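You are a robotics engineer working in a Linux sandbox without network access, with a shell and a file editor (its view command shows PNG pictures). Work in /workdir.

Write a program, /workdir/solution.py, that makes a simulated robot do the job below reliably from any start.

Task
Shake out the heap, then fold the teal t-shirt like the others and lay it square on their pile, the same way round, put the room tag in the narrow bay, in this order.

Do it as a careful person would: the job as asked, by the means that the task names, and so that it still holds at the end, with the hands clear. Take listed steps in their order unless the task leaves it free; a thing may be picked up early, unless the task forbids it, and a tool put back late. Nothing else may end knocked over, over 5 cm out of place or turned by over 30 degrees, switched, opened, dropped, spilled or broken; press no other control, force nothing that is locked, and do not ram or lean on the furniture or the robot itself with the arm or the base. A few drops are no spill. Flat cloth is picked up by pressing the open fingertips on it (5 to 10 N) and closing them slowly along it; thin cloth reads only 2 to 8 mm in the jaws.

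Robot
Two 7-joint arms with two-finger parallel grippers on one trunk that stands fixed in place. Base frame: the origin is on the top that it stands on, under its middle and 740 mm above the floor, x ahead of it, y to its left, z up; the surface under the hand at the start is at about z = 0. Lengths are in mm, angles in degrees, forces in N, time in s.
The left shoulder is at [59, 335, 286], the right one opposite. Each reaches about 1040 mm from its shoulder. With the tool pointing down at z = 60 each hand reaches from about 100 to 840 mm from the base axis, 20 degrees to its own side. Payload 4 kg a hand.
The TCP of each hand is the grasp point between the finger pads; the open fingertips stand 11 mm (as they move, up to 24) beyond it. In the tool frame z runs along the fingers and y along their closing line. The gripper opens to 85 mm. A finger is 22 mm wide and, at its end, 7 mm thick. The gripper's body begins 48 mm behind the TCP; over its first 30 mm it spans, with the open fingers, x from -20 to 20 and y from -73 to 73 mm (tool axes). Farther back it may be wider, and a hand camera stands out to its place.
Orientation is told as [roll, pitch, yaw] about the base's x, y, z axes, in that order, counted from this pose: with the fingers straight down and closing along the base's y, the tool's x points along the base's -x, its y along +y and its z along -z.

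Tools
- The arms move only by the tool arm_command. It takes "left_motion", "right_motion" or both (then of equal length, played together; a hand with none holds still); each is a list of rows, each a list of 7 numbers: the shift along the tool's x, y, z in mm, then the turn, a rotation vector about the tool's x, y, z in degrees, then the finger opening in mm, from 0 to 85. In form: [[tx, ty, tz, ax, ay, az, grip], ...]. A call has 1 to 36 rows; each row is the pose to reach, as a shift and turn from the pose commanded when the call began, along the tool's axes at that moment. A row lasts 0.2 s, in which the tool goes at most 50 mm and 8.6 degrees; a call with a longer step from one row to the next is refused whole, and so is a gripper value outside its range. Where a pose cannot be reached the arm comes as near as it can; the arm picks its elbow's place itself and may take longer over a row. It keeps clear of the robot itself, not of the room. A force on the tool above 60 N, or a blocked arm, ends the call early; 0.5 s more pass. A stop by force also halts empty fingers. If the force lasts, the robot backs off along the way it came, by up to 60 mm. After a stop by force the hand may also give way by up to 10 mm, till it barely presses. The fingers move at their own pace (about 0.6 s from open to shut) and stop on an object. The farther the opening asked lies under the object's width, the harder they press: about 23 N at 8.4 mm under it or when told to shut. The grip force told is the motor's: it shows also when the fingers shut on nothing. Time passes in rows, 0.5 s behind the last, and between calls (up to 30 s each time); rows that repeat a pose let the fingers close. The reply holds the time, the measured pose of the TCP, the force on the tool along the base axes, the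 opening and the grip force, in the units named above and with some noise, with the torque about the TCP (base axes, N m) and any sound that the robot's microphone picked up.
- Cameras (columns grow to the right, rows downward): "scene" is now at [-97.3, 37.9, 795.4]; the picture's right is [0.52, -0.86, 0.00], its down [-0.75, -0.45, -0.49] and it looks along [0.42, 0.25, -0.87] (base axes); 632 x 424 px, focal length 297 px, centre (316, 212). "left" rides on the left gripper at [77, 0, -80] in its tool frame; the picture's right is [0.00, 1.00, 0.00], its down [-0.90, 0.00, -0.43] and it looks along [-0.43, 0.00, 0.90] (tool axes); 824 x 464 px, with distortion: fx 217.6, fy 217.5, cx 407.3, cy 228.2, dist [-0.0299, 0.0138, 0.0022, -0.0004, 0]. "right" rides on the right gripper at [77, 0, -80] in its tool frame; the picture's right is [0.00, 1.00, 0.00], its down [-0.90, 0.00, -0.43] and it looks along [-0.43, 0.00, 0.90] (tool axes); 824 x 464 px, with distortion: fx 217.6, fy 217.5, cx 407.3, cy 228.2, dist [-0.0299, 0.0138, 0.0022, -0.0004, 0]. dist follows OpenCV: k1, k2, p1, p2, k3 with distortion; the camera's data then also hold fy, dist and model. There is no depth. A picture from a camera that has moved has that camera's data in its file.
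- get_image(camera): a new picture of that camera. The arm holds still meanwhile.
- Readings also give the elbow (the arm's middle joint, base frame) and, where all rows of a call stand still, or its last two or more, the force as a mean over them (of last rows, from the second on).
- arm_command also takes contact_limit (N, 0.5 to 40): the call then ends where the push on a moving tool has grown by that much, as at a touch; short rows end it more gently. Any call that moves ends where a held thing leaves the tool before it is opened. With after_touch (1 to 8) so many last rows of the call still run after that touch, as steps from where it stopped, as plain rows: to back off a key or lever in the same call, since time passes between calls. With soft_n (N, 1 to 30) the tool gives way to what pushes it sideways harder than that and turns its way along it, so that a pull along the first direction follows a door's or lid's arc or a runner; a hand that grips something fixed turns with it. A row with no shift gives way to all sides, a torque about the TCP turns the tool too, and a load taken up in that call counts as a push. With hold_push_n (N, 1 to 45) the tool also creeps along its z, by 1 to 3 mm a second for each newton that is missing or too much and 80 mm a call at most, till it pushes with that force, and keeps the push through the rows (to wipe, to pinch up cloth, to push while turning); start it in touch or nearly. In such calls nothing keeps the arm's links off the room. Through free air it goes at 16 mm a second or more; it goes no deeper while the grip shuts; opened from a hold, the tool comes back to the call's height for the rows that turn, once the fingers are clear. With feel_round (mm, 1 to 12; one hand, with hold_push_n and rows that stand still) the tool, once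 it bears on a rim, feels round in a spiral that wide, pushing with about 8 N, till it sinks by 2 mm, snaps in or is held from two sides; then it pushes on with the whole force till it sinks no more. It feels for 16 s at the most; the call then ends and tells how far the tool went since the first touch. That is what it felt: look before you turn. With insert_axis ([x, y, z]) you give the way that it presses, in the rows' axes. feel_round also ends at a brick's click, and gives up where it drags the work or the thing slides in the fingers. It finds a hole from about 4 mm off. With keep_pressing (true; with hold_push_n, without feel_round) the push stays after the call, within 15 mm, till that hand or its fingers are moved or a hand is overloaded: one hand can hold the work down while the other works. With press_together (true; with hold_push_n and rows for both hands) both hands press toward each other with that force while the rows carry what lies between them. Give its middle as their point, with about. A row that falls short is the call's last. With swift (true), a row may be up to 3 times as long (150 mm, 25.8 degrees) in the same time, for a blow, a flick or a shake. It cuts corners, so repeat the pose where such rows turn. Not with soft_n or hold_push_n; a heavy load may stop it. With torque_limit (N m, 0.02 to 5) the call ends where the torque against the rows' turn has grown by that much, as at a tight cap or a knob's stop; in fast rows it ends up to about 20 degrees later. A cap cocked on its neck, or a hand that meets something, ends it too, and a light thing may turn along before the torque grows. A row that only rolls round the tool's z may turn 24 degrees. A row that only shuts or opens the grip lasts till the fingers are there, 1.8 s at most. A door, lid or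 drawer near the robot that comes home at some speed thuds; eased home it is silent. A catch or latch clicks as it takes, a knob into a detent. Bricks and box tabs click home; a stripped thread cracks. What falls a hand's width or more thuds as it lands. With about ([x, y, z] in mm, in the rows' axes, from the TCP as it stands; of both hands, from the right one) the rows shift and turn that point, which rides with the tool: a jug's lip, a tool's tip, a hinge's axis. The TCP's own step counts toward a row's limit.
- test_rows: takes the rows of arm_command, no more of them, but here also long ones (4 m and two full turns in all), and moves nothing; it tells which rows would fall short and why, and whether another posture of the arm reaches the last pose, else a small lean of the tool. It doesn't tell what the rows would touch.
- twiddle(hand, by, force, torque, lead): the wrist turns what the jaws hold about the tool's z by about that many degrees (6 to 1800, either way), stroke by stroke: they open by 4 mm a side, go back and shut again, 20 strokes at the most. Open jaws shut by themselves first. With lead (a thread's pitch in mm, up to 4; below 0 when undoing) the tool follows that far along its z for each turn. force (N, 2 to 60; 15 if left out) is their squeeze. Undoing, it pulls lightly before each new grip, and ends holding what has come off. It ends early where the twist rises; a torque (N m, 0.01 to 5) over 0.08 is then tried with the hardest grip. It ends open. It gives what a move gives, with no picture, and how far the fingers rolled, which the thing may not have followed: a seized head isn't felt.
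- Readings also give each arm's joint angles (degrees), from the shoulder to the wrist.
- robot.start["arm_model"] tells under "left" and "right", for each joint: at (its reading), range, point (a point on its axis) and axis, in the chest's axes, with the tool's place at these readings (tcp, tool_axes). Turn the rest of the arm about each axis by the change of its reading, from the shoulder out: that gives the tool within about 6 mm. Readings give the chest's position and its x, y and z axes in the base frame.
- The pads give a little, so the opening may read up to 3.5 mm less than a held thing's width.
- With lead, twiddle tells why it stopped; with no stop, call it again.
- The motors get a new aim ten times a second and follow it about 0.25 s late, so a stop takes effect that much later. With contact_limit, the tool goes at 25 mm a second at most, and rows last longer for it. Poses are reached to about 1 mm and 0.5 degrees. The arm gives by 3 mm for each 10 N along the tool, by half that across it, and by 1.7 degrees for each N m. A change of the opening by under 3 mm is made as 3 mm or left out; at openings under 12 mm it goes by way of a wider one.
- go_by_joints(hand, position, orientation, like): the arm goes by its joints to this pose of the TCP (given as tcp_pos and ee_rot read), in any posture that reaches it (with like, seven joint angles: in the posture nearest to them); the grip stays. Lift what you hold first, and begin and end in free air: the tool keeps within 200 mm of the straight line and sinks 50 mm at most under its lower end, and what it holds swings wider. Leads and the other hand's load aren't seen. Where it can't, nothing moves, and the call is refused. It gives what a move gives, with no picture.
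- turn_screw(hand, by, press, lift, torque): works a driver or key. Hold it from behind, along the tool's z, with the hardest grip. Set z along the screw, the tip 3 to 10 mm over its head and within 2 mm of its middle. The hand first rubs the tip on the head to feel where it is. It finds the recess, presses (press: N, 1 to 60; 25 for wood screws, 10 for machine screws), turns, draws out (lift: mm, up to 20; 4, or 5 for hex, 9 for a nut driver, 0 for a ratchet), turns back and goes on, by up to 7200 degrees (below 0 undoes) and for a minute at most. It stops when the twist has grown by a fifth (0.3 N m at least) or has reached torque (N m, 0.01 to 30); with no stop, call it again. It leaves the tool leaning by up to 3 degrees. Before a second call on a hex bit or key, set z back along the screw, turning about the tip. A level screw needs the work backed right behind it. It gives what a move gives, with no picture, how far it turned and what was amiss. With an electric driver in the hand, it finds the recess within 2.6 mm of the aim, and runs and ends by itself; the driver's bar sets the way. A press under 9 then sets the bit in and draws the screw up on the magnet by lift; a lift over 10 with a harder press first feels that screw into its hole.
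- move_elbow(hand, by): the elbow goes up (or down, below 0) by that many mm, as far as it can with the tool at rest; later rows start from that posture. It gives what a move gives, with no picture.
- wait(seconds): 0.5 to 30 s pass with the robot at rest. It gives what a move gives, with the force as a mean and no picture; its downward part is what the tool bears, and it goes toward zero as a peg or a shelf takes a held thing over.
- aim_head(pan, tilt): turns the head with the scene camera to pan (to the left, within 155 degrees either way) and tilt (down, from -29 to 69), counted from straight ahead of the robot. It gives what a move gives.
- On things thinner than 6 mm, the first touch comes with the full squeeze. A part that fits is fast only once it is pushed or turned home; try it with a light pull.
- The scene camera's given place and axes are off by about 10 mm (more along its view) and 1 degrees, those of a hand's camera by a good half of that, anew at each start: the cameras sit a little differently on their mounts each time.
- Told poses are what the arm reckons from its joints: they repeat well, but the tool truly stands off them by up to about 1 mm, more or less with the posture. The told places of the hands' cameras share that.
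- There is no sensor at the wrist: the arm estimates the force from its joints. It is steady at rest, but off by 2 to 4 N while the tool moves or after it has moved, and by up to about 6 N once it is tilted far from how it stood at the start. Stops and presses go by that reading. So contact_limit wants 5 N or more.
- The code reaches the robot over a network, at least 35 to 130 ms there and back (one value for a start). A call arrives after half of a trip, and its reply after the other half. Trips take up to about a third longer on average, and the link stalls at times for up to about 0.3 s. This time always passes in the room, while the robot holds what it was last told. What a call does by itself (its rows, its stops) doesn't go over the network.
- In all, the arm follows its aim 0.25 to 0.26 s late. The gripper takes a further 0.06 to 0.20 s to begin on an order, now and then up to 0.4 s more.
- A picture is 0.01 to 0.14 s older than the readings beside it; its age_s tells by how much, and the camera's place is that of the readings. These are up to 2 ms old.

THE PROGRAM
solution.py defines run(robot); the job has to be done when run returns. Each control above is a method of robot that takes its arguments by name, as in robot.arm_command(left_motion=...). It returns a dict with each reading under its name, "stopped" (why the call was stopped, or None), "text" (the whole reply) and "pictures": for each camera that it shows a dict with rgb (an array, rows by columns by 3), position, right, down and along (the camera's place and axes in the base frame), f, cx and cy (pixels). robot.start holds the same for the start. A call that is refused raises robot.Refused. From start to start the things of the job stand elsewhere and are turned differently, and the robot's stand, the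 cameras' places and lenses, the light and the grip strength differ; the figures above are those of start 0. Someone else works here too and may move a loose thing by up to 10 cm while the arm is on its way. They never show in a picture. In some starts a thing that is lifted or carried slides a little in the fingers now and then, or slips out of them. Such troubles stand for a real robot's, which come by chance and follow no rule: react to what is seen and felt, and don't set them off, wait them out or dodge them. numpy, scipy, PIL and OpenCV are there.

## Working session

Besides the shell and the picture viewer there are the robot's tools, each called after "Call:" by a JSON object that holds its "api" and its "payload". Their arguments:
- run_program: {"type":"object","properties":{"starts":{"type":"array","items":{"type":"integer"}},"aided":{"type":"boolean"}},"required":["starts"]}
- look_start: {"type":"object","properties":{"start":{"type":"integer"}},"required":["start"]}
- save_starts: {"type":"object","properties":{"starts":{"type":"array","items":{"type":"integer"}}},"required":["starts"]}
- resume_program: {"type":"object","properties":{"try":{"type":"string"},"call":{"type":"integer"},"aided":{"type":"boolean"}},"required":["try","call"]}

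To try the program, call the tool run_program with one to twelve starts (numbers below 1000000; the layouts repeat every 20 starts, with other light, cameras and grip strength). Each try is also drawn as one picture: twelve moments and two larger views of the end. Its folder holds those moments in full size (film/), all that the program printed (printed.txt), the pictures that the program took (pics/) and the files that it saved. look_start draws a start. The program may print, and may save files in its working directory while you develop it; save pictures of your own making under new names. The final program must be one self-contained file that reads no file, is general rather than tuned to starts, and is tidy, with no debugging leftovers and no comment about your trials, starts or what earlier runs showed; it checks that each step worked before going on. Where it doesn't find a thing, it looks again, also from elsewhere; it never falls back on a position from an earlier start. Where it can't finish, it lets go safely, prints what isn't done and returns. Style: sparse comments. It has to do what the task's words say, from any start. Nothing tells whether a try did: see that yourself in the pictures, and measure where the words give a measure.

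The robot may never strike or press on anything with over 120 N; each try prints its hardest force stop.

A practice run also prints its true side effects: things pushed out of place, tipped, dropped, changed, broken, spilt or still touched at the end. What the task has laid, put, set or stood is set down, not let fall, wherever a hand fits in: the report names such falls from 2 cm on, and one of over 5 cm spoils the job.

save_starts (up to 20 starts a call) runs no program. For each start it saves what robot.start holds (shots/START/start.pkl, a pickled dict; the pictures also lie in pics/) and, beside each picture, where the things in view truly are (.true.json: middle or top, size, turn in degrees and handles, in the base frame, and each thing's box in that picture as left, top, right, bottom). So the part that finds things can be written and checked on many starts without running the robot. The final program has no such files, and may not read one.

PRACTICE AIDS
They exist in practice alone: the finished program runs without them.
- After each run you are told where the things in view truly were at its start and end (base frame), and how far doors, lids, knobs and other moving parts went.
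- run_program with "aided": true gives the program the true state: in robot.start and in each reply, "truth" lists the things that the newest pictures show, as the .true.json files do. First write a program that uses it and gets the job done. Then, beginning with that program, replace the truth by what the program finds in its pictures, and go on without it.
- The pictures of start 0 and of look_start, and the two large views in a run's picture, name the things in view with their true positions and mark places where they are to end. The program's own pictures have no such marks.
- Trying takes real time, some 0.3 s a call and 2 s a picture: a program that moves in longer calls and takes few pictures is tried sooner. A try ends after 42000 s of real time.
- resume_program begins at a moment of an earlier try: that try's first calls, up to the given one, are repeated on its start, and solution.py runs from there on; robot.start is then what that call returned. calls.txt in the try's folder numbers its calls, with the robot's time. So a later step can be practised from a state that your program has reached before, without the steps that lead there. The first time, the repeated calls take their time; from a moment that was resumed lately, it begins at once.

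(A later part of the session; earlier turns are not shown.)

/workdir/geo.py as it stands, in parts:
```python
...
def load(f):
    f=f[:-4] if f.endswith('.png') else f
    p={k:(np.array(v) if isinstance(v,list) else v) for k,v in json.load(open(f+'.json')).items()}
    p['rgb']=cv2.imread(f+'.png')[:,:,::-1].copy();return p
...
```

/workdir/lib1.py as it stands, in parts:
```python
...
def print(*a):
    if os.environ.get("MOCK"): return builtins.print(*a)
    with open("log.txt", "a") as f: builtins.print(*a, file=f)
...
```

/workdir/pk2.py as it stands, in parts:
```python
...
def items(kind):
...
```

```bash
cd /workdir && cat src/things.py
```

```text
class Frame:
    """A place on the table with a heading: y runs along the heading and x to its left."""

    def __init__(self, origin, angle, length=0.0, width=0.0):
        self.origin, self.angle = np.asarray(origin, float), angle
        self.length, self.width = length, width
        self.ahead = direction(angle)
        self.left = left_of(self.ahead)

    def at(self, x, y):
        return self.origin + np.multiply.outer(x, self.left) + np.multiply.outer(y, self.ahead)

    def local(self, xy):
        offset = np.asarray(xy, float) - self.origin
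        return offset @ self.left, offset @ self.ahead

    def covers(self, xy, across, along):
        x, y = self.local(xy)
        return (abs(x) < across) & (abs(y) < along)

    def corners(self):
        return self.at(np.array([1, -1, -1, 1]) * self.width / 2, np.array([1, 1, -1, -1]) * self.length / 2)


def read_map(values, xy):
    cells = to_cells(xy).astype(np.float32).reshape(-1, xy.shape[-2], 2)
    return cv2.remap(values.astype(np.float32), cells[..., 0], cells[..., 1], cv2.INTER_LINEAR).reshape(xy.shape[:-1])


def fit_pattern(values, x, y, weight, guess, shift, turn):
    """The frame near the guess in which the weighted points gather the most from a map, and that mean."""
    for step, angles in ((3.0, np.arange(-turn, turn + 0.1, 1.0)), (0.75, np.arange(-1, 1.1, 0.25))):
        dx, dy = (g.ravel() for g in np.meshgrid(*(np.arange(-s, s + 0.1, step) for s in shift)))
        found = []
        for angle in guess.angle + angles:
            frame = Frame(guess.origin, angle)
            score = read_map(values, frame.at(x + dx[:, None], y + dy[:, None])) @ weight / abs(weight).sum()
            found.append((score.max(), angle, frame.at(dx[score.argmax()], dy[score.argmax()])))
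        best, angle, origin = max(found, key=lambda f: f[0])
        guess, shift = Frame(origin, angle, guess.length, guess.width), np.minimum(shift, 3)
    return guess, best


def box_of(points):
    """The tightest box round some points, headed along its longer side."""
    centre, size, angle = cv2.minAreaRect(points.astype(np.float32))
    return Frame(centre, angle + 90 * (size[1] > size[0]), max(size), min(size))


def find_table(view):
    """A frame along the table's right edge, level with the trunk."""
    rgb, seen = view.top()
    redness = np.clip(chroma(rgb)[0], 0.1, 0.8) * seen
    wood = wood_mask(rgb, seen) > 0
    values = np.where(seen, redness - np.median(redness[wood]) if wood.any() else 0, 0)
    x, y = (g.ravel() for g in np.meshgrid([-22, -13, -4, 4, 13, 22], np.arange(-240, 241, 12.0)))
    weight = np.where(x < 0, 1.0, -1.0)
    guess = Frame(Frame((0, 0), 45).at(-450, 280), 45)
    edge, score = fit_pattern(np.maximum(values, 0), x, y, weight, guess, (210, 0), 12)
    log("TABLE", edge.origin.round(), edge.angle, round(score, 3))  #DBG
    return Frame(edge.at(0, edge.local((0, 0))[1]), edge.angle) if score > 0.05 else None


def find_pile(view):
    """The top shirt of the pile, headed towards its collar."""
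    rgb, seen = view.top(PILE_TOP - 8)
    outline = outline_of(yellow_mask(rgb, seen), 25000)
    if outline is None or read_map(cv2.erode(seen.astype(np.uint8), disc(4.5)), outline).min() < 1:
        return None
    box = box_of(outline)
    x, y = box.local(outline)
    flanks = abs(y) < 0.3 * box.length
    slope = np.mean([np.polyfit(y[flanks & (side * x > 0)], x[flanks & (side * x > 0)], 1)[0] for side in (1, -1)])
    box = Frame(box.origin, box.angle + np.degrees(slope))
    x, y = box.local(outline)
    pile = Frame(box.at((x.min() + x.max()) / 2, (y.min() + y.max()) / 2), box.angle, np.ptp(y), np.ptp(x))
    light = np.log(chroma(rgb)[2])
    seams = np.clip(cv2.GaussianBlur(light, (0, 0), 3) - light, 0, 0.06)
    x, y = np.meshgrid(np.arange(-45, 46, 2.0), np.arange(52, 100, 2.0))
    ends = [read_map(seams, pile.at(x, end * y)).mean() for end in (1, -1)]
    log("ENDS", np.round(ends, 4))  #DBG
    if ends[1] > ends[0]:
        pile = Frame(pile.origin, pile.angle + 180, pile.length, pile.width)
    return pile if 200 < pile.length < 260 and 165 < pile.width < 215 else None


def follow_pile(view, pile):
    """Where a known pile is now, in a view in which the teal shirt hides a part of it."""
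    rgb, seen = view.top(PILE_TOP - 8)
    values = (2.0 * yellow_mask(rgb, seen) - 1) * (seen & ~teal_mask(rgb))
    rings = [evenly(Frame((0, 0), 90, pile.length + grow, pile.width + grow).corners(), 14) for grow in (-16, 16)]
    weight = np.repeat([1.0, -1.0], [len(ring) for ring in rings])
    found, score = fit_pattern(values, *np.vstack(rings).T, weight, pile, (120, 120), 6)
    log("PILE AGAIN", np.round(pile.local(found.origin)), round(found.angle - pile.angle, 1), round(score, 2))  #DBG
    return found if score > 0.42 and distance(found.origin, pile.origin) > 18 else pile


def find_bay(view, likely, *others):
    """The narrow bay by its bright rims, headed across it towards the pile."""
    rgb, seen = view.top(RIM_TOP)
    light = np.log(chroma(rgb)[2])
    ridge = np.clip(light - cv2.GaussianBlur(light, (0, 0), 3), -0.12, 0.12)
    ridge *= cv2.erode(seen.astype(np.uint8), disc(12))
    ridge[cv2.dilate(teal_mask(rgb).astype(np.uint8), disc(7)) > 0] = 0
    long, short = np.arange(-105, 106, 5.0), np.arange(-30, 100, 4.0)
    points = [(a, b) for a in long for b in (-32, 31)] + [(a, b) for a in (-110.5, 110.5) for b in short]
    x, y = np.array(points).T
    searches = [(likely, 24, 6, 0.053), *((guess, 24, 6, 0.075) for guess in others), (likely, 110, 20, 0.08)]
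    for guess, shift, turn, least in searches:
        bay, score = fit_pattern(ridge, x, y, np.ones(len(x)), guess, (shift, shift), turn)
        log("BAY", bay.origin.round(), round(bay.angle, 1), round(score, 3))  #DBG
        if score > least:
            return bay
    return None


def find_tag(view, near=(300, 0), within=900, z=TAG_HEIGHT):
    """The cream patch near a place that is most like the tag in size and shape."""
    rgb, seen = view.top(z)
    seen &= distance(MAP_XY, view.position[:2]) < 1.5 * view.position[2]
    red, yellow, light = chroma(rgb)
    wood = wood_mask(rgb, seen) > 0
    if not wood.any():
        return None
    red, blue = red - np.median(red[wood]), np.log(light) - yellow
    pale = (blue - np.median(blue[wood]) - 2 * red) * (seen & (red > -0.4))
    pale = cv2.morphologyEx(cv2.morphologyEx(pale, cv2.MORPH_CLOSE, disc(3)), cv2.MORPH_OPEN, disc(4.5))
    found = []
    for level in np.arange(-0.25, 1.4, 0.07):
        for contour in cv2.findContours((pale > level).astype(np.uint8), cv2.RETR_LIST, cv2.CHAIN_APPROX_NONE)[0]:
            area = cv2.contourArea(contour) * CELL ** 2
            if 1400 < area < 3800:
                box = box_of(to_base(contour[:, 0]))
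                misfit = abs(box.length - 74) + abs(box.width - 31) + 80 * (1 - area / box.length / box.width)
                inner, outer = (Frame(box.origin, box.angle, 74 + grow, 31 + grow).corners() for grow in (-18, 24))
                redder = read_map(red, outer) - read_map(red, inner).mean()
                stands_out = (redder > 0.07).sum() + 0.5 * (redder < -0.4).sum() >= 3  # from wood, or beside the shirt
                if misfit < 26 and stands_out and distance(box.origin, near) < within:
                    found.append((misfit + 0.03 * distance(box.origin, near), box))
    steady = [(misfit, box) for misfit, box in found if sum(distance(box.origin, b.origin) < 5 for _, b in found) > 2]
    return min(steady, key=lambda f: f[0])[1] if steady else None


def find_shirt(view):
    return teal_outline([view])


def fit_shirt(outline):
    """The frame, from the neckline, in which most of an open shirt's edge lies on the outline, and how much does."""
    shape = evenly(np.vstack([HALF_SHIRT, HALF_SHIRT[-2:0:-1] * (-1, 1)]), 6)
    middle = outline.mean(0)
    model, edge = shape @ [1j, 1], (outline[::2] - middle) @ [1, 1j]
    twist = np.subtract.outer(*(np.angle(np.roll(p, -2) - np.roll(p, 2), True) for p in (edge, model)))
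    found = []
    for angle in range(0, 360, 2):
        i, j = np.nonzero(abs(wrap(twist - angle)) < 15)
        votes = edge[i] - model[j] * np.exp(1j * np.radians(angle))
        count = cv2.GaussianBlur(np.histogram2d(votes.real, votes.imag, 200, [(-400, 400)] * 2)[0], (0, 0), 1.5)
        found.append((count.max(), Frame(middle + 4 * np.array(divmod(count.argmax(), 200)) - 398, angle)))
    shirt = max(found, key=lambda f: f[0])[1]
    matched = 6 * (gaps_to(outline, shirt.at(*shape.T)) < 9).sum()
    log("FIT", shirt.origin.round(), shirt.angle, matched)  #DBG
    return shirt, matched


def gaps_to(outline, points):
    return distance(points[:, None], outline).min(1)


def hem_gap(outline, shirt):
    return gaps_to(outline, shirt.at(np.linspace(-132, 132, 5), np.full(5, -420))).max()


def collar_gap(outline, shirt):
    return gaps_to(outline, shirt.at(np.array([-52, 0, 52]), np.array([13, 0, 13]))).max()


def shoulder_gap(outline, shirt):
    return gaps_to(outline, shirt.at(np.array([-140, -105, 105, 140]), np.array([-33, -16, -16, -33]))).max()


def find_neck(outline, shirt, matched):
    """The frame of the neckline, if it lies free on the outline."""
    near = np.flatnonzero(distance(outline, shirt.origin) < 50)
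    if not len(near) or matched < 530:
        return None
    steps = np.arange(-24, 25)
    sideways, up = (np.interp(abs(3 * steps), NECKLINE[0], row) for row in NECKLINE[1:])
    shape = up + 1j * np.sign(steps) * sideways
    pieces = (outline @ [1, 1j])[(near[:, None] + steps) % len(outline)]
    centred, model = pieces - pieces.mean(1, keepdims=True), shape - shape.mean()
    turn = np.exp(1j * np.angle(centred @ model.conj()))
    misfit = np.sqrt((abs(centred - turn[:, None] * model) ** 2).mean(1))
    i = misfit.argmin()
    origin = pieces[i].mean() - turn[i] * shape.mean()
    neck = Frame((origin.real, origin.imag), np.angle(turn[i], True))
    close = matched > 580 and collar_gap(outline, shirt) < 22
    log("COLLAR", round(misfit[i], 2), round(wrap(neck.angle - shirt.angle)), "gap", round(collar_gap(outline, shirt)), "hem", round(hem_gap(outline, shirt)), "shoulder", round(shoulder_gap(outline, neck)), round(shoulder_gap(outline, shirt)))  #DBG
    if misfit[i] < (3.2 if close else 2.6) and abs(wrap(neck.angle - shirt.angle)) < 35:
        return neck
    return shirt if close else None


def front_seam(view, neck):
    """How clearly the deep seam of the collar's front shows below a neckline; None if it is hidden."""
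    rgb = view.sample(neck.at(*np.meshgrid(np.arange(-90, 91, 1.5), np.arange(15, -100, -1.5))), 3.0)[0]
    if teal_mask(rgb)[15:60, 25:-25].mean() < 0.99:
        return None
    light = np.log(chroma(rgb)[2])
    valley = cv2.GaussianBlur(light, (0, 0), 3) - light
    valley = np.clip(valley / (1.48 * np.median(abs(valley[20:, 15:-15])) + 1e-6), -2.5, 2.5)
    shift, wide, deep = (g.reshape(-1, 1) for g in np.mgrid[-8:9:2, 52:65:3, 42:61:2])
    t = np.linspace(-0.85, 0.85, 35)
    x, y = wide * t + shift * (1 - 0.6 * t * t), deep * (1 - abs(t) ** 2.3)
    return cv2.remap(valley, np.float32((x + 90) / 1.5), np.float32((y + 15) / 1.5), cv2.INTER_LINEAR).mean(1).max()


def measure_open(outline, neck, angle):
    """The frame of a shirt that lies wide open with its collar roughly that way; y is 0 at the collar's tips."""
    shirt = Frame(neck.origin, angle)
    for _ in range(2):
        x, y = shirt.local(outline)
        sides = [x[(y < -215) & (y > -320) & (side * x > 0)] for side in (1, -1)]
        if min(map(len, sides)) < 20:
            return None
        sides = [np.median(s) for s in sides]
        shirt = Frame(neck.origin, heading(neck.origin - shirt.at(np.mean(sides), -268)))
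    x, y = shirt.local(outline)
    hem = y[(abs(x) < 65) & (y < -200)]
    log("OPEN", "sides", np.round(sides), "angle", round(shirt.angle, 1), round(neck.angle), "y", y.min().round(), y.max().round(), "hem", hem.max(initial=-999).round(), "x", x.min().round(), x.max().round(), "area", round(area_of(outline)))  #DBG
    if not (290 < np.ptp(sides) < 350 and len(hem) and hem.max() < -375 and abs(wrap(shirt.angle - angle)) < 18):
        return None
    return Frame(shirt.at(0, y.max()), shirt.angle, y.max() - np.median(hem), np.ptp(sides))


def measure_folded(outline, frame):
    """The box in which a folded shirt lies, from the lines of its two sides; headed nearly like the frame."""
    x, y = frame.local(outline)
    flanks = abs(y - (y.min() + y.max()) / 2) < 0.36 * np.ptp(y)
    left = x > x[flanks].mean()
    slope, offset = np.mean([np.polyfit(y[part], x[part], 1) for part in (flanks & left, flanks & ~left)], 0)
    frame = Frame(frame.at(offset, 0), frame.angle + np.degrees(np.arctan(slope)))
    x, y = frame.local(outline)
    return Frame(frame.at(0, (y.min() + y.max()) / 2), frame.angle, np.ptp(y), 2 * np.median(abs(x[flanks])))


def creased_area(view, box, z):
    """How much of a folded shirt's top, short of the collar, lies in the shade of creases and steps."""
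    x, y = np.meshgrid(np.arange(-130, 130, CELL), np.arange(-150, 150, CELL))
    rgb, seen = view.sample(box.at(x, y), z)
    shade = cv2.morphologyEx(np.log(chroma(rgb)[2]), cv2.MORPH_BLACKHAT, disc(9))
    top = seen & (abs(x) < box.width / 2 - 20) & (abs(y - 25) < box.length / 2 - 45)
    return (shade[top] > 0.3).sum() * CELL ** 2
```

```bash
cd /workdir && cat src/vision.py; cat pk7.py; cat pk.py; cat pk2.py
```

```text
CELL, MAP_ORIGIN, MAP_SIZE = 1.5, np.array([-150.0, -600.0]), (800, 1050)
MAP_XY = MAP_ORIGIN + CELL * np.stack(np.meshgrid(*map(np.arange, MAP_SIZE), indexing="ij"), -1)


def to_cells(xy):
    """Base x, y as OpenCV's column, row of the map."""
    return ((np.asarray(xy, float) - MAP_ORIGIN) / CELL)[..., ::-1]


def to_base(cells):
    return MAP_ORIGIN + CELL * np.asarray(cells, float)[..., ::-1]


def disc(radius):
    size = 2 * int(round(radius / CELL)) + 1
    return cv2.getStructuringElement(cv2.MORPH_ELLIPSE, (size, size))


class View:
    """A picture with its camera's place, corrected by a shift and a turn on the mount."""

    def __init__(self, camera, picture, mount=np.zeros(6)):
        self.camera, self.picture = camera, picture
        told = np.array([picture["right"], picture["down"], picture["along"]], float).T
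        self.position = np.asarray(picture["position"], float) + told @ mount[:3]
        self.axes = told @ Rotation.from_rotvec(mount[3:], degrees=True).as_matrix()
        self.focal = np.array([picture["f"], picture.get("fy", picture["f"])])
        self.centre = np.array([picture["cx"], picture["cy"]])

    def rays(self, xy, z=0.0):
        local = (xy - self.position[:2]) @ self.axes[:2] + (z - self.position[2]) * self.axes[2]
        return local / np.maximum(local[..., 2:], 1.0)

    def meet(self, rays, z=0.0):
        d = rays @ self.axes.T
        return self.position[:2] + d[..., :2] * (z - self.position[2]) / d[..., 2:]

    def sample(self, xy, z=0.0):
        """The colours at these places of a level plane, and where they can be seen."""
        rays = self.rays(xy, z).astype(np.float32)
        x, y = np.clip(rays[..., 0], -3, 3), np.clip(rays[..., 1], -3, 3)
        k1, k2, p1, p2, k3 = map(float, self.picture.get("dist", np.zeros(5)))
        r2 = x * x + y * y
        gain = 1 + r2 * (k1 + r2 * (k2 + r2 * k3))
        u = np.float32(self.centre[0] + self.focal[0] * (x * gain + 2 * p1 * x * y + p2 * (r2 + 2 * x * x)))
        v = np.float32(self.centre[1] + self.focal[1] * (y * gain + p1 * (r2 + 2 * y * y) + 2 * p2 * x * y))
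        rgb = np.ascontiguousarray(self.picture["rgb"], np.uint8)
        seen = (u > 1) & (u < rgb.shape[1] - 2) & (v > 1) & (v < rgb.shape[0] - 2)
        if self.camera != "scene":
            seen &= y < 0.1 + np.clip(abs(x) - 0.55, 0, 0.1)  # the fingers hide the rest
        return cv2.remap(rgb, u, v, cv2.INTER_CUBIC), seen

    def top(self, z=0.0):
        return self.sample(MAP_XY, z)


def chroma(rgb):
    f = cv2.GaussianBlur(rgb.astype(np.float32), (0, 0), 1.0) + 4
    return np.log(f[..., 0] / f[..., 1]), np.log(f[..., 1] / f[..., 2]), f[..., 1]


def wood_mask(rgb, seen):
    red, yellow, light = chroma(rgb)
    warm = seen & (red > 0.05) & (red < 0.55) & (yellow > 0.1) & (yellow < 0.8) & (light > 60)
    if not warm.any():
        return warm.astype(np.uint8)
    wood = seen & (abs(red - np.median(red[warm])) < 0.12) & (abs(yellow - np.median(yellow[warm])) < 0.2)
    return cv2.morphologyEx(wood.astype(np.uint8), cv2.MORPH_CLOSE, disc(5))


def yellow_mask(rgb, seen):
    red, yellow, light = chroma(rgb)
    wood = wood_mask(rgb, seen) > 0
    if not wood.any():
        return wood
    red, yellow = red - np.median(red[wood]), yellow - np.median(yellow[wood])
    mask = seen & (yellow > 0.3) & (red < 0.02) & (red > -0.4) & (light > 0.6 * np.median(light[wood]))
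    return cv2.morphologyEx(mask.astype(np.uint8), cv2.MORPH_OPEN, disc(3)) > 0


def teal_mask(rgb):
    f = cv2.GaussianBlur(rgb.astype(np.float32), (0, 0), 0.7)
    r, g, b = f[..., 0], f[..., 1], f[..., 2]
    teal = ((g + b) / 2 - r) / (r + g + b + 20)
    core = (teal > 0.1) & (b > 0.72 * g) & (g > 0.68 * b)
    core = cv2.morphologyEx(core.astype(np.uint8), cv2.MORPH_OPEN, disc(1.5))
    return (cv2.dilate(core, disc(4.5)) > 0) & (teal > 0.02)


def evenly(polygon, step):
    points = np.vstack([polygon, polygon[:1]])
    run = np.r_[0, np.cumsum(np.linalg.norm(np.diff(points, axis=0), axis=1))]
    at = np.linspace(0, run[-1], int(run[-1] / step), endpoint=False)
    return np.stack([np.interp(at, run, points[:, k]) for k in (0, 1)], 1)


def outline_of(mask, least=0.0):
    """The largest patch's outline, anticlockwise, a point every 3 mm."""
    contours = cv2.findContours(mask.astype(np.uint8), cv2.RETR_EXTERNAL, cv2.CHAIN_APPROX_NONE)[0]
    if not contours or max(map(cv2.contourArea, contours)) * CELL ** 2 <= least:
        return None
    points = to_base(max(contours, key=cv2.contourArea)[:, 0])
    if cv2.contourArea(points.astype(np.float32), True) < 0:
        points = points[::-1]
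    return evenly(sum(np.roll(points, k, 0) for k in range(-1, 2)) / 3, 3)


def area_of(outline): return cv2.contourArea(outline.astype(np.float32))  #DBG
def middle_of(outline):
    m = cv2.moments(outline.astype(np.float32))
    return np.array([m["m10"], m["m01"]]) / m["m00"]


def inward_at(outline, i, reach=7):
    return left_of(unit(outline[(i + reach) % len(outline)] - outline[i - reach]))


def sharpest_tip(outline, tried):
    """The outline's sharpest tip, other than those at the places tried."""
    score = 0.5 * distance(outline, middle_of(outline)) - 999 * sum(distance(outline, place) < 70 for place in tried)
    for k in (15, 30):
        before, after = outline - np.roll(outline, k, 0), np.roll(outline, -k, 0) - outline
        score += np.sign((left_of(before.T).T * after).sum(1)) * distance(before, after) / 2
    return outline[score.argmax()]


def grain_of(view):
    rgb, seen = view.top()
    seen &= np.linalg.norm(MAP_XY - view.position[:2], axis=-1) < 1.3 * view.position[2]
    light = np.log(chroma(rgb)[2])
    return light - cv2.GaussianBlur(light, (0, 0), 6), cv2.erode(wood_mask(rgb, seen), np.ones((45, 45)))


def match_grain(a, b, half=20, search=16):
    """Pairs of places at which two maps show the same marks in the wood."""
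    rim = half + search
    both = np.pad((a[1] & b[1])[rim + 1:-rim - 1, rim + 1:-rim - 1], rim + 1)
    marks = cv2.goodFeaturesToTrack(a[0], 50, 0.02, 22, mask=both, blockSize=15)
    pairs = []
    for c, r in [] if marks is None else marks.reshape(-1, 2).astype(int):
        score = cv2.matchTemplate(b[0][r - rim:r + rim + 1, c - rim:c + rim + 1],
                                  a[0][r - half:r + half + 1, c - half:c + half + 1], cv2.TM_CCOEFF_NORMED)
        i, j = np.unravel_index(score.argmax(), score.shape)
        best = score[i, j]
        if best < 0.6 or not (0 < i < 2 * search and 0 < j < 2 * search):
            continue
        fine = [(hi - lo) / (4 * best - 2 * hi - 2 * lo + 1e-9)
                for lo, hi in ((score[i - 1, j], score[i + 1, j]), (score[i, j - 1], score[i, j + 1]))]
        score[max(i - 4, 0):i + 5, max(j - 4, 0):j + 5] = -1
        if best - score.max() > 0.06:
            pairs.append([MAP_XY[r, c], MAP_XY[r, c] + CELL * (np.array([i, j]) + fine - search)])
    return np.array(pairs).reshape(-1, 2, 2)


class Eyes:
    CAMERAS = ("left", "right", "scene")

    def __init__(self, robot):
        self.robot = robot
        self.mount = {c: np.zeros(6) for c in self.CAMERAS}

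    def view(self, camera, picture=None):
        if picture is None:
            reply = self.robot.get_image(camera=camera)
            picture = reply["pictures"][camera]
            for t in reply.get("truth", []):  #DBG
                if "teal" in t["name"]: self.truth = t; log("TRUTH", camera, np.array(t["own_corners"] + [t["neck"]]).astype(int).tolist(), t["lies_open"], t["top_z"], t["corners"])  #DBG
        return View(camera, picture, self.mount[camera])

    def calibrate(self, views):
        """Find how the cameras sit on their mounts, so that all views agree on the table's grain."""
        spread = np.array([8, 8, 8, 0.8, 0.8, 0.8])
        for loss in ("soft_l1", "cauchy"):
            grains = [grain_of(v) for v in views]
            ties = []
            for i, j in itertools.combinations(range(len(views)), 2):
                pairs = match_grain(grains[i], grains[j])
                if len(pairs):
                    ties.append((i, j, views[i].rays(pairs[:, 0]), views[j].rays(pairs[:, 1])))

            def misfit(x):
                mount = dict(zip(self.CAMERAS, x.reshape(3, 6)))
                moved = [View(v.camera, v.picture, mount[v.camera]) for v in views]
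                gaps = [(moved[i].meet(a) - moved[j].meet(b)).ravel() for i, j, a, b in ties]
                return np.concatenate(gaps + [(x.reshape(3, 6) / spread).ravel()])

            fit = least_squares(misfit, np.ravel([self.mount[c] for c in self.CAMERAS]), loss=loss)
            self.mount = dict(zip(self.CAMERAS, fit.x.reshape(3, 6)))
            views = [self.view(v.camera, v.picture) for v in views]
        log("CALIB", len(fit.fun) // 2, np.median(abs(fit.fun)).round(2), fit.x.reshape(3, 6).round(2).tolist())  #DBG
        return views


def teal_outline(views, z=4.0):
    """The outline of what some view shows as teal and none as bare."""
    teal, bare = np.zeros(MAP_SIZE, bool), np.zeros(MAP_SIZE, bool)
    for view in views:
        rgb, seen = view.top(z)
        mask = teal_mask(rgb)
        red, yellow, _ = chroma(rgb)
        teal |= mask
        bare |= seen & ~mask & (red > 0.02) & (yellow > 0.1)
    return outline_of(cv2.morphologyEx((teal & ~bare).astype(np.uint8), cv2.MORPH_OPEN, disc(3)), 3000)
import pk2,numpy as np,cv2,re,os
S=pk2.S;rows=[]
def poses(l): return {h:(np.array(eval(p),float),float(w)) for h,p,w in re.findall(r' ([lr]) (\[[^\]]*\]) w ([\d.]+)',l)}
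fin={n.split(':')[0]:(o,b) for n,vs,o,b in pk2.items('pile')}
for name,vs,o,box in pk2.items('table'):
    f='runs/'+name.split(':')[0].replace('_','_start')+'/log.txt'
    if not os.path.exists(f) or name=='012_4:258': continue
    L=open(f).read().split('\n');j=[i for i,l in enumerate(L) if 'PACKAGE' in l][0];i=[i for i,l in enumerate(L[:j]) if 'STRIP' in l][-1]
    m=re.search(r'STRIP \[\s*(\S+)\s+(\S+)\] (\S+) (\S+) (\S+)',L[i]);st=S.Frame((float(m[1]),float(m[2])),float(m[3]))
    mv=[l for l in L[i:j] if 'MOVE' in l];k=[k for k,l in enumerate(mv) if 'hold_push' in l][0]
    a,b=poses(mv[k]),poses(mv[k+1])
    x,y=st.local(o);mid=(abs(x)<60)&(y>y.mean());sl=np.degrees(np.polyfit(x[mid],y[mid],1)[0])
    sh=[y[(s*x>35)].min() for s in (1,-1)]
    ya=[st.local(a[h][0][:2])[1]-float(m[4])/2 for h in 'lr'];yb=[st.local(b[h][0][:2])[1] for h in 'lr']
    print('%-11s'%name,'w %.1f %.1f'%(a['l'][1],a['r'][1]),'-> %.1f %.1f'%(b['l'][1],b['r'][1]),'pinch y %3.0f %3.0f'%tuple(ya),'lean',a['l'][0][4:].astype(int),a['r'][0][4:].astype(int),b['l'][0][4:].astype(int),b['r'][0][4:].astype(int),'| slant %5.1f'%sl,'fold y %3.0f'%np.median(y[mid]),'sh L-R %4.0f'%(sh[0]-sh[1]),'past hand %3.0f %3.0f'%(yb[0]-sh[0],yb[1]-sh[1]),'box %.1f'%(box.angle-st.angle))
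    rows.append([a['l'][1],a['r'][1],ya[0],ya[1],sl,sh[0]-sh[1]])
rows=np.array(rows);print(rows.mean(0).round(1),rows.std(0).round(1));print(np.corrcoef(rows.T).round(2))
"""pk.py RUNDIR... : collect the package's views on the table and on the pile -> /tmp/pk_<run>.pkl"""
import sys,glob,os,numpy as np,cv2,offl,geo,pickle
from multiprocessing import Pool
S=offl.module('exp/solution_015.py')
def one(d):
    num=lambda f:int(os.path.basename(f).split('_')[0]);cam=lambda f:f[:-4].split('_')[-1]
    fs=sorted(glob.glob(d+'/pics/*.png'),key=lambda f:(num(f),f))
    eyes=S.Eyes(None);vs=eyes.calibrate([eyes.view(cam(f),geo.load(f)) for f in fs[:9]])
    pile=next(filter(None,map(S.find_pile,[v for v in vs if v.camera!='scene']+vs)),None)
    out=[]
    fs=fs[9:][-60:]
    for i,f in enumerate(fs):
        if cam(f)=='scene': continue
        p=geo.load(f);z=p['position'][2]
        if cam(f)=='right' and i and cam(fs[i-1])=='left' and num(fs[i-1])==num(f)-1 and 340<z<410:
            v=[eyes.view(cam(g),geo.load(g)) for g in fs[i-1:i+1]];o=S.teal_outline(v,12)
            if o is not None and 30000<S.area_of(o) <60000 if hasattr(S,'area_of') else o is not None and 30000<cv2.contourArea(o.astype(np.float32))<60000:
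                out.append(('table',fs[i-1:i+1],o))
        if cam(f)=='left' and 350<z<420 and pile is not None and S.distance(p['position'][:2],pile.origin)<260:
            v=eyes.view('left',p);o=S.teal_outline([v],58)
            if o is not None and S.distance(S.middle_of(o),pile.origin)<130 and cv2.contourArea(o.astype(np.float32))>33000 and v.sample(S.Frame(S.middle_of(o),pile.angle,150,130).corners()[None],58)[1].all():
                out.append(('pile',[f],o))
    return d,eyes.mount,pile and (pile.origin,pile.angle),out
if __name__=='__main__':
    res=Pool(4).map(one,sys.argv[1:])
    old=pickle.load(open('/tmp/pk.pkl','rb')) if os.path.exists('/tmp/pk.pkl') else {}
    for r in res: old[r[0]]=r;print(r[0],[(k,os.path.basename(f[0])) for k,f,o in r[3]])
    pickle.dump(old,open('/tmp/pk.pkl','wb'))
import pickle,numpy as np,cv2,offl,geo,sys,os
S=offl.module('exp/solution_015.py')
D=pickle.load(open('/tmp/pk.pkl','rb'))
def items(kind):
    for d,(_,mount,pile,out) in sorted(D.items()):
        last=-99
        for k,fs,o in out:
            n=int(os.path.basename(fs[0]).split('_')[0])
            if k!=kind: continue
            if kind=='table' and n-last<20: continue
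            last=n
            vs=[S.View(f[:-4].split('_')[-1],geo.load(f),mount[f[:-4].split('_')[-1]]) for f in fs]
            box=S.measure_folded(o,S.Frame(S.middle_of(o),45 if kind=='table' else pile[1]+180))
            yield d[5:].replace('start','')+':%d'%n,vs,o,box
if __name__=='__main__':
    kind=sys.argv[1];ims=[]
    for name,vs,o,box in items(kind):
        g=np.meshgrid(np.arange(125,-125,-1.3),np.arange(135,-140,-1.3));im=np.ascontiguousarray(vs[0].sample(box.at(*g),12 if kind=='table' else 58)[0][:,:,::-1])
        cv2.putText(im,name,(4,12),0,0.45,(255,255,255),1);ims.append(im)
    c=8
    while len(ims)%c: ims.append(ims[0]*0)
    cv2.imwrite('view/a.png',np.vstack([np.hstack(ims[i:i+c]) for i in range(0,len(ims),c)]))
```

```bash
cd /workdir && python pk7.py 2>&1 | tail -45; python pk2.py pile; ls runs | tail -30
```

```text
012_14:92   w 5.1 4.8 -> 4.4 4.4 pinch y -39 -37 lean [ 3 -3] [-2  3] [ 3 -3] [-13  -2] | slant  -0.2 fold y -21 sh L-R   -2 past hand  35  35 box 1.5
012_18:92   w 4.4 4.0 -> 3.6 2.0 pinch y -37 -35 lean [ 3 -3] [-3  4] [ 3 -3] [-4  5] | slant   1.1 fold y -25 sh L-R    6 past hand  24  30 box -0.5
012_4:91    w 3.6 4.4 -> 3.6 2.4 pinch y -46 -39 lean [ 4 -3] [-3  4] [ 3 -3] [-3  3] | slant  -0.8 fold y -25 sh L-R  -15 past hand  62  40 box 2.2
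012_5:92    w 3.6 3.6 -> 3.6 3.6 pinch y -36 -38 lean [ 3 -3] [-1  5] [ 0 -4] [-2  7] | slant  -5.4 fold y -32 sh L-R  -14 past hand  65  52 box 1.6
012_6:92    w 4.8 2.8 -> 4.4 2.4 pinch y -38 -41 lean [ 4 -3] [-3  3] [ 4 -3] [-4  3] | slant  -2.2 fold y -21 sh L-R  -24 past hand  42  20 box 0.1
012_7:94    w 3.6 3.9 -> 3.1 3.6 pinch y -36 -39 lean [ 3 -2] [-3  4] [ 2 -2] [-3  4] | slant  -2.2 fold y -25 sh L-R   -1 past hand  27  35 box -0.2
012_8:110   w 3.9 3.7 -> 3.9 2.8 pinch y -38 -38 lean [ 3 -3] [-3  4] [ 3 -3] [-3  3] | slant  -2.3 fold y -21 sh L-R   -6 past hand  25  20 box 2.2
012_9:118   w 4.1 4.1 -> 4.1 4.1 pinch y -37 -36 lean [ 2 -2] [-2  6] [-7 -5] [-3  6] | slant  -2.6 fold y -21 sh L-R  -12 past hand  38  27 box 2.6
013_0:92    w 4.1 3.6 -> 3.6 3.6 pinch y -39 -35 lean [0 0] [-4 10] [-4  8] [-6 11] | slant  -0.7 fold y -24 sh L-R   -8 past hand  41  28 box 0.1
013_10:122  w 4.4 3.6 -> 4.0 3.6 pinch y -33 -40 lean [ 4 -3] [-1  5] [ 2 -4] [-3  6] | slant  -3.1 fold y -19 sh L-R  -11 past hand  30  25 box 2.5
013_11:95   w 4.0 2.0 -> 4.0 2.0 pinch y -44 -38 lean [ 3 -2] [-3  4] [ 3 -2] [-4  4] | slant  -4.1 fold y -19 sh L-R  -19 past hand  44  20 box 1.0
013_13:95   w 4.0 5.9 -> 4.0 5.0 pinch y -40 -37 lean [ 3 -3] [-3  4] [ 3 -3] [-10   0] | slant  -1.6 fold y -18 sh L-R   -8 past hand  43  32 box -0.5
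013_15:94   w 3.5 3.5 -> 3.5 3.1 pinch y -39 -40 lean [ 3 -2] [-3  4] [-13  -5] [-5  5] | slant  -1.4 fold y -21 sh L-R   -4 past hand  34  32 box 1.8
013_16:106  w 4.8 3.1 -> 3.6 1.9 pinch y -43 -41 lean [ 2 -2] [-3  4] [ 3 -3] [-4  4] | slant  -3.6 fold y -21 sh L-R  -19 past hand  44  24 box 4.6
013_7:148   w 3.9 3.9 -> 3.9 3.9 pinch y -44 -37 lean [ 3 -2] [-3  4] [ 3 -3] [-4  4] | slant   1.7 fold y -32 sh L-R  -16 past hand  62  42 box 1.0
014_21:96   w 3.4 4.2 -> 3.4 3.4 pinch y -46 -47 lean [ 3 -3] [-2  4] [ 3 -3] [-2  4] | slant  -3.6 fold y -18 sh L-R   -4 past hand  32  33 box 0.2
014_22:112  w 4.8 4.8 -> 4.4 4.4 pinch y -36 -35 lean [ 3 -2] [-3  4] [-17  -7] [-9  7] | slant  -1.0 fold y -31 sh L-R   -6 past hand  43  39 box 1.6
014_23:94   w 4.4 3.9 -> 3.9 3.9 pinch y -37 -34 lean [ 3 -3] [-3  4] [ 2 -2] [-3  4] | slant   0.8 fold y -22 sh L-R   -1 past hand  32  28 box -0.0
014_24:92   w 3.9 3.9 -> 3.9 3.9 pinch y -42 -37 lean [ 3 -2] [-3  4] [ 2 -3] [-4  4] | slant  -2.6 fold y -30 sh L-R   -8 past hand  63  50 box 1.2
014_25:94   w 3.5 4.1 -> 3.2 4.1 pinch y -44 -42 lean [ 3 -2] [-1  6] [ 2 -3] [-2  7] | slant  -0.0 fold y -19 sh L-R   -8 past hand  29  22 box 0.2
014_26:92   w 4.0 3.6 -> 3.6 1.6 pinch y -39 -38 lean [ 3 -3] [-3  4] [ 2 -3] [-4  4] | slant  -3.4 fold y -19 sh L-R   -6 past hand  21  16 box -0.0
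014_27:123  w 4.9 4.3 -> 4.3 4.3 pinch y -41 -37 lean [ 3 -4] [-2  4] [ 3 -4] [-3  4] | slant  -3.2 fold y -25 sh L-R    1 past hand  42  39 box 4.0
014_28:92   w 5.2 3.7 -> 4.4 3.7 pinch y -35 -36 lean [ 3 -3] [-3  4] [ 2 -3] [-4  4] | slant   0.9 fold y -18 sh L-R   -0 past hand  31  31 box -0.4
014_37:109  w 4.8 4.3 -> 4.3 4.1 pinch y -41 -45 lean [ 3 -2] [-3  5] [-5 -5] [-4  5] | slant  -1.3 fold y -22 sh L-R  -19 past hand  47  32 box 2.3
017_150:129 w 4.4 2.0 -> 3.6 1.6 pinch y -64 -51 lean [-1 -5] [-5  3] [-6 -7] [-6  3] | slant  -5.2 fold y -25 sh L-R  -27 past hand  63  29 box -3.0
017_151:95  w 3.3 4.0 -> 2.6 3.6 pinch y -58 -48 lean [ 3 -3] [-3  4] [ 3 -3] [-3  4] | slant  -0.3 fold y -26 sh L-R  -15 past hand  66  44 box -1.5
017_152:146 w 3.6 3.6 -> 3.3 3.6 pinch y -38 -43 lean [ 2 -3] [-3  4] [ 3 -3] [-4  4] | slant   0.9 fold y -29 sh L-R    3 past hand  35  43 box -2.2
017_153:93  w 3.6 4.3 -> 3.6 4.0 pinch y -40 -45 lean [ 3 -3] [-3  4] [ 2 -3] [-9  1] | slant   0.6 fold y -27 sh L-R  -11 past hand  38  34 box 0.3
017_154:109 w 3.6 3.6 -> 3.6 3.6 pinch y -45 -53 lean [ 3 -2] [-3  4] [ 2 -3] [-9  1] | slant   0.9 fold y -19 sh L-R  -18 past hand  45  35 box 0.5
017_155:94  w 4.0 3.6 -> 4.0 3.6 pinch y -36 -48 lean [ 3 -2] [-3  4] [ 2 -2] [-5  4] | slant  -4.4 fold y -31 sh L-R  -17 past hand  41  37 box -4.0
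017_156:94  w 4.8 4.8 -> 4.3 4.0 pinch y -35 -41 lean [ 4 -4] [-3  3] [ 3 -3] [-3  3] | slant  -2.8 fold y -20 sh L-R  -20 past hand  36  23 box 2.3
017_157:210 w 4.4 3.6 -> 4.0 3.6 pinch y -45 -47 lean [ 4 -3] [-1  5] [ 3 -2] [-2  5] | slant   1.0 fold y -21 sh L-R  -15 past hand  47  35 box 5.2
017_158:115 w 3.6 6.5 -> 2.9 3.6 pinch y -68 -56 lean [ 0 -6] [-6  1] [ 0 -5] [-6  0] | slant  -0.7 fold y -22 sh L-R   -6 past hand  63  47 box 0.1
017_159:195 w 4.1 3.6 -> 3.6 3.6 pinch y -44 -48 lean [ 3 -2] [-3  4] [-11  -3] [-7  7] | slant  -2.8 fold y -25 sh L-R   -7 past hand  39  38 box -1.1
[  4.1   3.9 -41.9 -41.2  -1.6  -9.9] [0.5 0.8 7.5 5.5 1.9 7.8]
[[ 1.   -0.06  0.31  0.35 -0.03 -0.05]
 [-0.06  1.   -0.09 -0.03  0.32  0.38]
 [ 0.31 -0.09  1.    0.69  0.01  0.3 ]
 [ 0.35 -0.03  0.69  1.    0.05  0.38]
 [-0.03  0.32  0.01  0.05  1.    0.37]
 [-0.05  0.38  0.3   0.38  0.37  1.  ]]
014_start22
014_start23
014_start24
014_start25
014_start26
014_start27
014_start28
014_start29
014_start37
015_start140
015_start141
015_start142
015_start143
015_start144
015_start145
015_start146
015_start147
015_start148
015_start149
016_start148
017_start150
017_start151
017_start152
017_start153
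017_start154
017_start155
017_start156
017_start157
017_start158
017_start159
```

```bash
cd /workdir && grep -n -E "TAG|BAY|SETBACK|FINAL|PILE" runs/017_start153/log.txt | cut -c1-200; tail -25 runs/017_start153/log.txt | cut -c1-260
```

```text
80:[3139] PILE [590. 263.] 129.4 218 181
87:[3503] PILE AGAIN [-1. -0.] 0.0 0.62
94:[3777] FINAL beyond (left right collar fold) [ 7. -3. -2.  1.] box [ 5. -3.] 1.5
97:[3790] BAY [682. 144.] 128.1 0.107
105:[3885] TAG (array([ 161.6, -333.4]), 45, 73, 32)
116:[3950] TAG (array([ 235.9, -120.4]), 45, 72, 31)
126:[4017] BAY [682. 144.] 128.1 0.1
127:[4017] TAG IN BAY (array([25., -2.]), 0)
[3882] MOVE 6 {'swift': True} t=218.2 miss 3 l [170, -322, 116, -135, -14, -14] w 56.1 F [0.5, 0.7, -0.4] q[78,49,14,66,-34,61,-99] 
[3885] TAG (array([ 161.6, -333.4]), 45, 73, 32)
[3888] MOVE 2  t=219.7 miss 1 l [173, -322, 35, -135, -14, -14] w 56.1 F [2.3, 2.0, 0.1] q[77,55,12,70,-36,52,-94] 
[3894] MOVE 1 {'contact_limit': 7} t=221.4 miss 1 l [172, -323, 7, -135, -14, -14] w 56.1 F [1.0, 0.6, -2.5] q[77,58,11,70,-37,49,-93] 
[3902] MOVE 3  t=223.4 miss 2 l [172, -323, 9, -135, -14, -14] w 32.0 F [2.8, 1.8, 1.8] q[77,58,11,70,-37,49,-93] 
[3914] MOVE 6  t=225.9 miss 2 l [247, -110, 32, -135, -14, -14] w 32.0 F [-0.4, 1.6, 0.4] q[57,40,6,106,-40,39,-65] 
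[3921] MOVE 1  t=227.5 miss 1 l [249, -109, 31, -135, -14, -14] w 32.0 F [-0.1, 0.4, -0.8] q[57,40,6,106,-40,38,-64] 
[3930] MOVE 1 {'contact_limit': 7} t=229.5 miss 2 l [249, -109, 9, -135, -14, -14] w 32.0 F [1.8, -0.8, 1.8] q[56,43,4,106,-42,35,-62] 
TEXT stopped in row 1 (left hand): the force on the tool changed by as much as was asked; the commanded pose now lies on the row's line, as far along as the tool got | t: 229.5 | left joints allow a turn about the tool's z of: [330.0, -130.0] | stopped in row 
[3937] MOVE 5  t=231.5 miss 1 l [248, -110, 99, -135, -14, -14] w 51.5 F [0.7, 0.6, -1.3] q[59,33,9,103,-35,47,-72] 
[3944] MOVE 7 {'swift': True} t=233.5 miss 1 l [239, -120, 169, -225, 0, 0] w 51.5 F [0.0, 1.8, -0.4] q[67,30,-2,89,2,62,-24] 
[3948] MOVE 1 {'swift': True} t=234.8 miss 1 l [237, -120, 115, -225, 0, 0] w 85.1 F [-0.2, 0.5, -1.5] q[68,34,-1,93,0,53,-24] 
[3950] TAG (array([ 235.9, -120.4]), 45, 72, 31)
[3953] MOVE 2  t=236.1 miss 2 l [237, -121, 23, -225, 0, 0] w 85.1 F [0.0, -0.8, 1.5] q[68,42,-1,98,1,40,-24] 
[3959] MOVE 1 {'contact_limit': 7} t=237.8 miss 1 l [235, -120, -6, -225, 0, 0] w 85.1 F [0.2, 0.2, 0.9] q[68,45,-1,99,1,36,-24] 
[3963] MOVE 3  t=239.0 miss 0 l [236, -120, -5, -225, 0, 0] w 75.2 F [-0.1, 0.7, -0.1] q[68,45,-1,99,1,36,-24] 
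[3978] MOVE 8  t=242.0 miss 1 l [516, 14, 31, -232, 0, 0] w 75.2 F [2.0, -0.1, -1.0] q[31,48,-6,82,5,50,13] 
[3989] MOVE 7  t=244.1 miss 0 l [662, 129, 31, -232, 0, 0] w 75.2 F [0.6, -0.2, 0.5] q[16,58,-6,60,6,62,30] 
[3997] MOVE 1  t=245.7 miss 1 l [663, 129, 22, -232, 0, 0] w 75.2 F [-1.3, 2.1, 0.3] q[16,59,-6,60,6,61,30] 
[4005] MOVE 1 {'contact_limit': 7} t=247.2 miss 2 l [663, 129, 0, -232, 0, 0] w 75.2 F [1.1, 1.9, 3.1] q[16,60,-6,60,6,59,30] 
[4012] MOVE 5  t=249.0 miss 1 l [663, 128, 90, -232, 0, 0] w 85.1 F [-1.5, -0.1, -0.8] q[16,54,-7,56,6,70,30] 
[4015] MOVE 2  t=250.0 miss 1 l [663, 128, 149, -232, 0, 0] w 85.1 F [-0.3, -1.2, -1.4] q[16,52,-7,50,6,78,31] 
[4017] BAY [682. 144.] 128.1 0.1
[4017] TAG IN BAY (array([25., -2.]), 0)
[4025] MOVE 9 {'swift': True} t=253.2 miss 1 l [480, 330, 291, -90, 0, 0] w 85.1 F [1.4, 1.7, 0.2] q[28,17,39,88,-11,79,-79] 
```

```bash
cd /workdir && ls runs/017_start153 | head -30; sed -n 1,30p runs/017_start153/log.txt | cut -c1-220; python - <<'E'
import json
for t in json.load(open('shots/13/pics/000_scene.true.json')) if True else []:
    print({k:v for k,v in t.items() if k in('name','middle','top','turn','size')})
E
```

```text
calls.txt
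film
film.png
log.txt
pics
printed.txt
s01_heap.jpg
s02_strip.jpg
s03_open.jpg
s04_open.jpg
s05_open.jpg
s06_side.jpg
s07_side.jpg
s08_half.jpg
s09_final.jpg
solution.py
[0] VARIANT {}
[6] MOVE 6 {'swift': True} t=2.0 miss 1 l [450, 330, 305, -90, -2, 0] w 85.1 F [2.2, -0.1, 1.4] q[18,13,23,89,-5,82,-84] r [380, -81, 275, -70, 0, 0] w 85.1 F [-2.9, 1.3, -0.8] q[47,14,13,92,-3,74,76] 
[19] MOVE 5 {'swift': True} t=4.3 miss 1 l [400, 200, 234, -180, -2, 1] w 85.1 F [-0.2, -0.6, -1.4] q[24,12,3,102,0,68,-20] r [380, -99, 306, -160, -2, -1] w 85.1 F [-1.3, 1.9, 0.0] q[85,23,73,88,-22,87,9] 
[29] MOVE 5 {'swift': True} t=6.5 miss 2 l [431, 201, 306, -270, -2, 0] w 85.1 F [2.4, -1.9, -0.1] q[-25,25,-67,86,22,85,48] r [381, -121, 255, -250, 0, 0] w 85.1 F [-1.0, 0.6, -0.3] q[90,41,100,100,-40,89,-56] 
[39] CALIB 719 0.53 [[0.46, 0.48, 6.9, 0.0, 0.13, -0.0], [-1.05, 6.46, -12.2, -0.16, 0.27, -0.21], [1.92, -3.25, -2.0, -1.24, -0.83, -0.19]]
[39] TABLE [ 533. -137.] 45.0 0.207
[40] ENDS [0.0139 0.0064]
[40] PLACE trunk 473 tray 470 top 428.0
[59] MOVE 11 {'swift': True} t=15.3 miss 2 r [332, -560, 291, -90, -6, 5] w 85.1 F [-1.8, 2.4, 0.5] q[-45,14,-6,90,1,84,129] 
[65] MOVE 8 {'swift': True} t=17.6 miss 1 l [499, 622, 235, -146, 0, 0] w 85.1 F [-0.9, -1.5, -2.3] q[-49,35,-28,71,16,78,-12] 
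[72] MOVE 2 {'swift': True} t=19.6 miss 1 l [560, 548, 89, -166, 0, 0] w 50.5 F [-1.1, 0.3, -0.7] q[-40,46,-29,81,24,59,-8] 
[101] MOVE 3  t=21.7 miss 1 l [559, 549, 4, -166, 0, 0] w 50.5 F [1.2, 0.0, -0.1] q[-38,53,-25,84,27,49,-11] 
[220] MOVE 8 {'hold_push_n': 7} t=24.4 miss 3 l [555, 575, 3, -166, 0, 1] w 4.3 F [0.7, -0.2, 5.9] q[-40,53,-25,83,27,49,-8] 
[432] MOVE 26 {'swift': True} t=31.2 miss 6 l [268, -142, 504, -165, 5, -13] w 4.0 F [0.0, 0.2, -1.6] q[45,28,-56,38,31,108,-95] 
[593] MOVE 17 {'swift': True} t=36.1 miss 4 l [173, 439, 29, -166, -14, -14] w 4.0 F [1.1, 1.7, 0.8] q[-81,42,-51,138,42,43,-21] 
[704] MOVE 8 {'swift': True} t=39.7 miss 2 r [237, 21, 249, -81, 0, 0] w 85.1 F [-1.7, 1.3, 1.9] q[35,17,-36,96,11,70,25] 
[777] MOVE 2 {'swift': True} t=41.9 miss 2 r [153, 42, 90, -92, 0, -2] w 40.3 F [0.0, 0.8, 1.4] q[55,30,-29,112,20,45,-8] 
[816] MOVE 3  t=43.1 miss 1 r [155, 41, 5, -93, 0, -2] w 40.3 F [-1.3, 1.1, -1.6] q[61,40,-22,116,27,32,-15] 
[907] MOVE 8 {'hold_push_n': 7} t=45.3 miss 2 r [174, 42, 3, -92, 0, -1] w 3.6 F [-2.2, -0.9, 6.1] q[58,40,-21,115,28,31,-12] 
[1177] MOVE 21 {'swift': True} t=51.0 miss 1 l [101, -29, 307, -211, -1, 6] w 4.0 F [0.1, -0.4, -0.3] q[42,21,-59,88,16,87,-70] r [372, -303, 305, -45, -14, -2] w 3.3 F [-1.8, -1.0, -2.8] q[-15,14,-26,90,5,92,123] 
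[1308] MOVE 14  t=54.5 miss 3 l [345, 213, 6, -210, 0, 0] w 4.3 F [-1.3, -0.4, 4.8] q[-2,37,-33,131,50,25,-42] r [616, -55, 6, -45, 0, 0] w 3.3 F [-0.6, -0.3, 0.8] q[17,60,-20,64,20,59,97] 
[1382] MOVE 5  t=57.5 miss 1 l [345, 213, 67, -211, 0, 0] w 50.2 F [1.3, 1.0, -1.9] q[-13,30,-47,128,38,36,-32] r [615, -56, 67, -45, 0, 0] w 50.5 F [0.2, 0.1, -0.9] q[17,55,-21,62,19,66,98] 
[1391] MOVE 6 {'swift': True} t=60.6 miss 1 l [284, 82, 345, -135, -8, 9] w 85.1 F [1.6, -0.4, -0.3] q[47,12,-1,82,0,97,-93] r [408, -107, 344, -135, 0, 0] w 50.5 F [-0.3, 1.3, -1.7] q[70,18,54,81,-14,89,27] 
[1396] FIT [544. 190.] 40 978
[1404] MOVE 6 {'swift': True} t=63.3 miss 1 l [144, 27, 91, -230, -9, 10] w 35.6 F [1.3, 1.5, 1.6] q[50,30,-26,114,9,52,-30] r [315, -176, 89, -50, 0, 0] w 36.0 F [-1.1, 0.3, 1.2] q[25,18,-8,130,5,32,93] 
[1417] MOVE 3  t=64.5 miss 1 l [146, 28, 6, -230, -9, 11] w 35.6 F [0.7, 0.9, 0.6] q[54,41,-21,117,14,38,-34] r [313, -177, 3, -50, 0, 0] w 36.0 F [-0.3, 2.3, 0.9] q[28,32,-4,134,9,14,89] 
[1512] MOVE 8 {'hold_push_n': 7} t=67.2 miss 4 l [157, 38, 4, -230, -9, 10] w 3.3 F [-1.0, -1.2, 7.0] q[52,40,-21,119,14,36,-32] r [328, -165, 3, -50, 0, 0] w 3.6 F [-4.6, -0.4, 7.1] q[28,33,-5,131,9,16,89] 
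[1698] MOVE 19 {'swift': True} t=72.5 miss 4 l [78, -116, 403, -225, 3, -1] w 3.3 F [0.5, -0.3, -1.1] q[70,21,-32,62,14,100,-54] r [265, -304, 403, -45, -23, -2] w 3.3 F [-0.3, -0.3, 0.0] q[3,4,-3,86,-1,114,129] 
[1822] MOVE 17  t=76.6 miss 2 l [391, 202, 6, -225, 0, 0] w 3.3 F [-1.0, 0.9, 1.4] q[11,36,-13,123,21,23,3] r [579, 13, 6, -45, 0, 0] w 3.3 F [-3.0, 1.1, 1.4] q[31,58,-5,64,5,58,99] 
[1855] MOVE 5  t=78.2 miss 2 l [403, 214, 68, -225, 0, 0] w 36.0 F [1.1, 0.3, -1.6] q[4,28,-19,119,16,35,10] r [591, 26, 66, -45, 0, 0] w 36.3 F [-0.5, 0.3, -2.3] q[31,56,-6,56,5,68,98] Traceback (most recent call last):
  File "<stdin>", line 3, in <module>
AttributeError: 'str' object has no attribute 'items'
```

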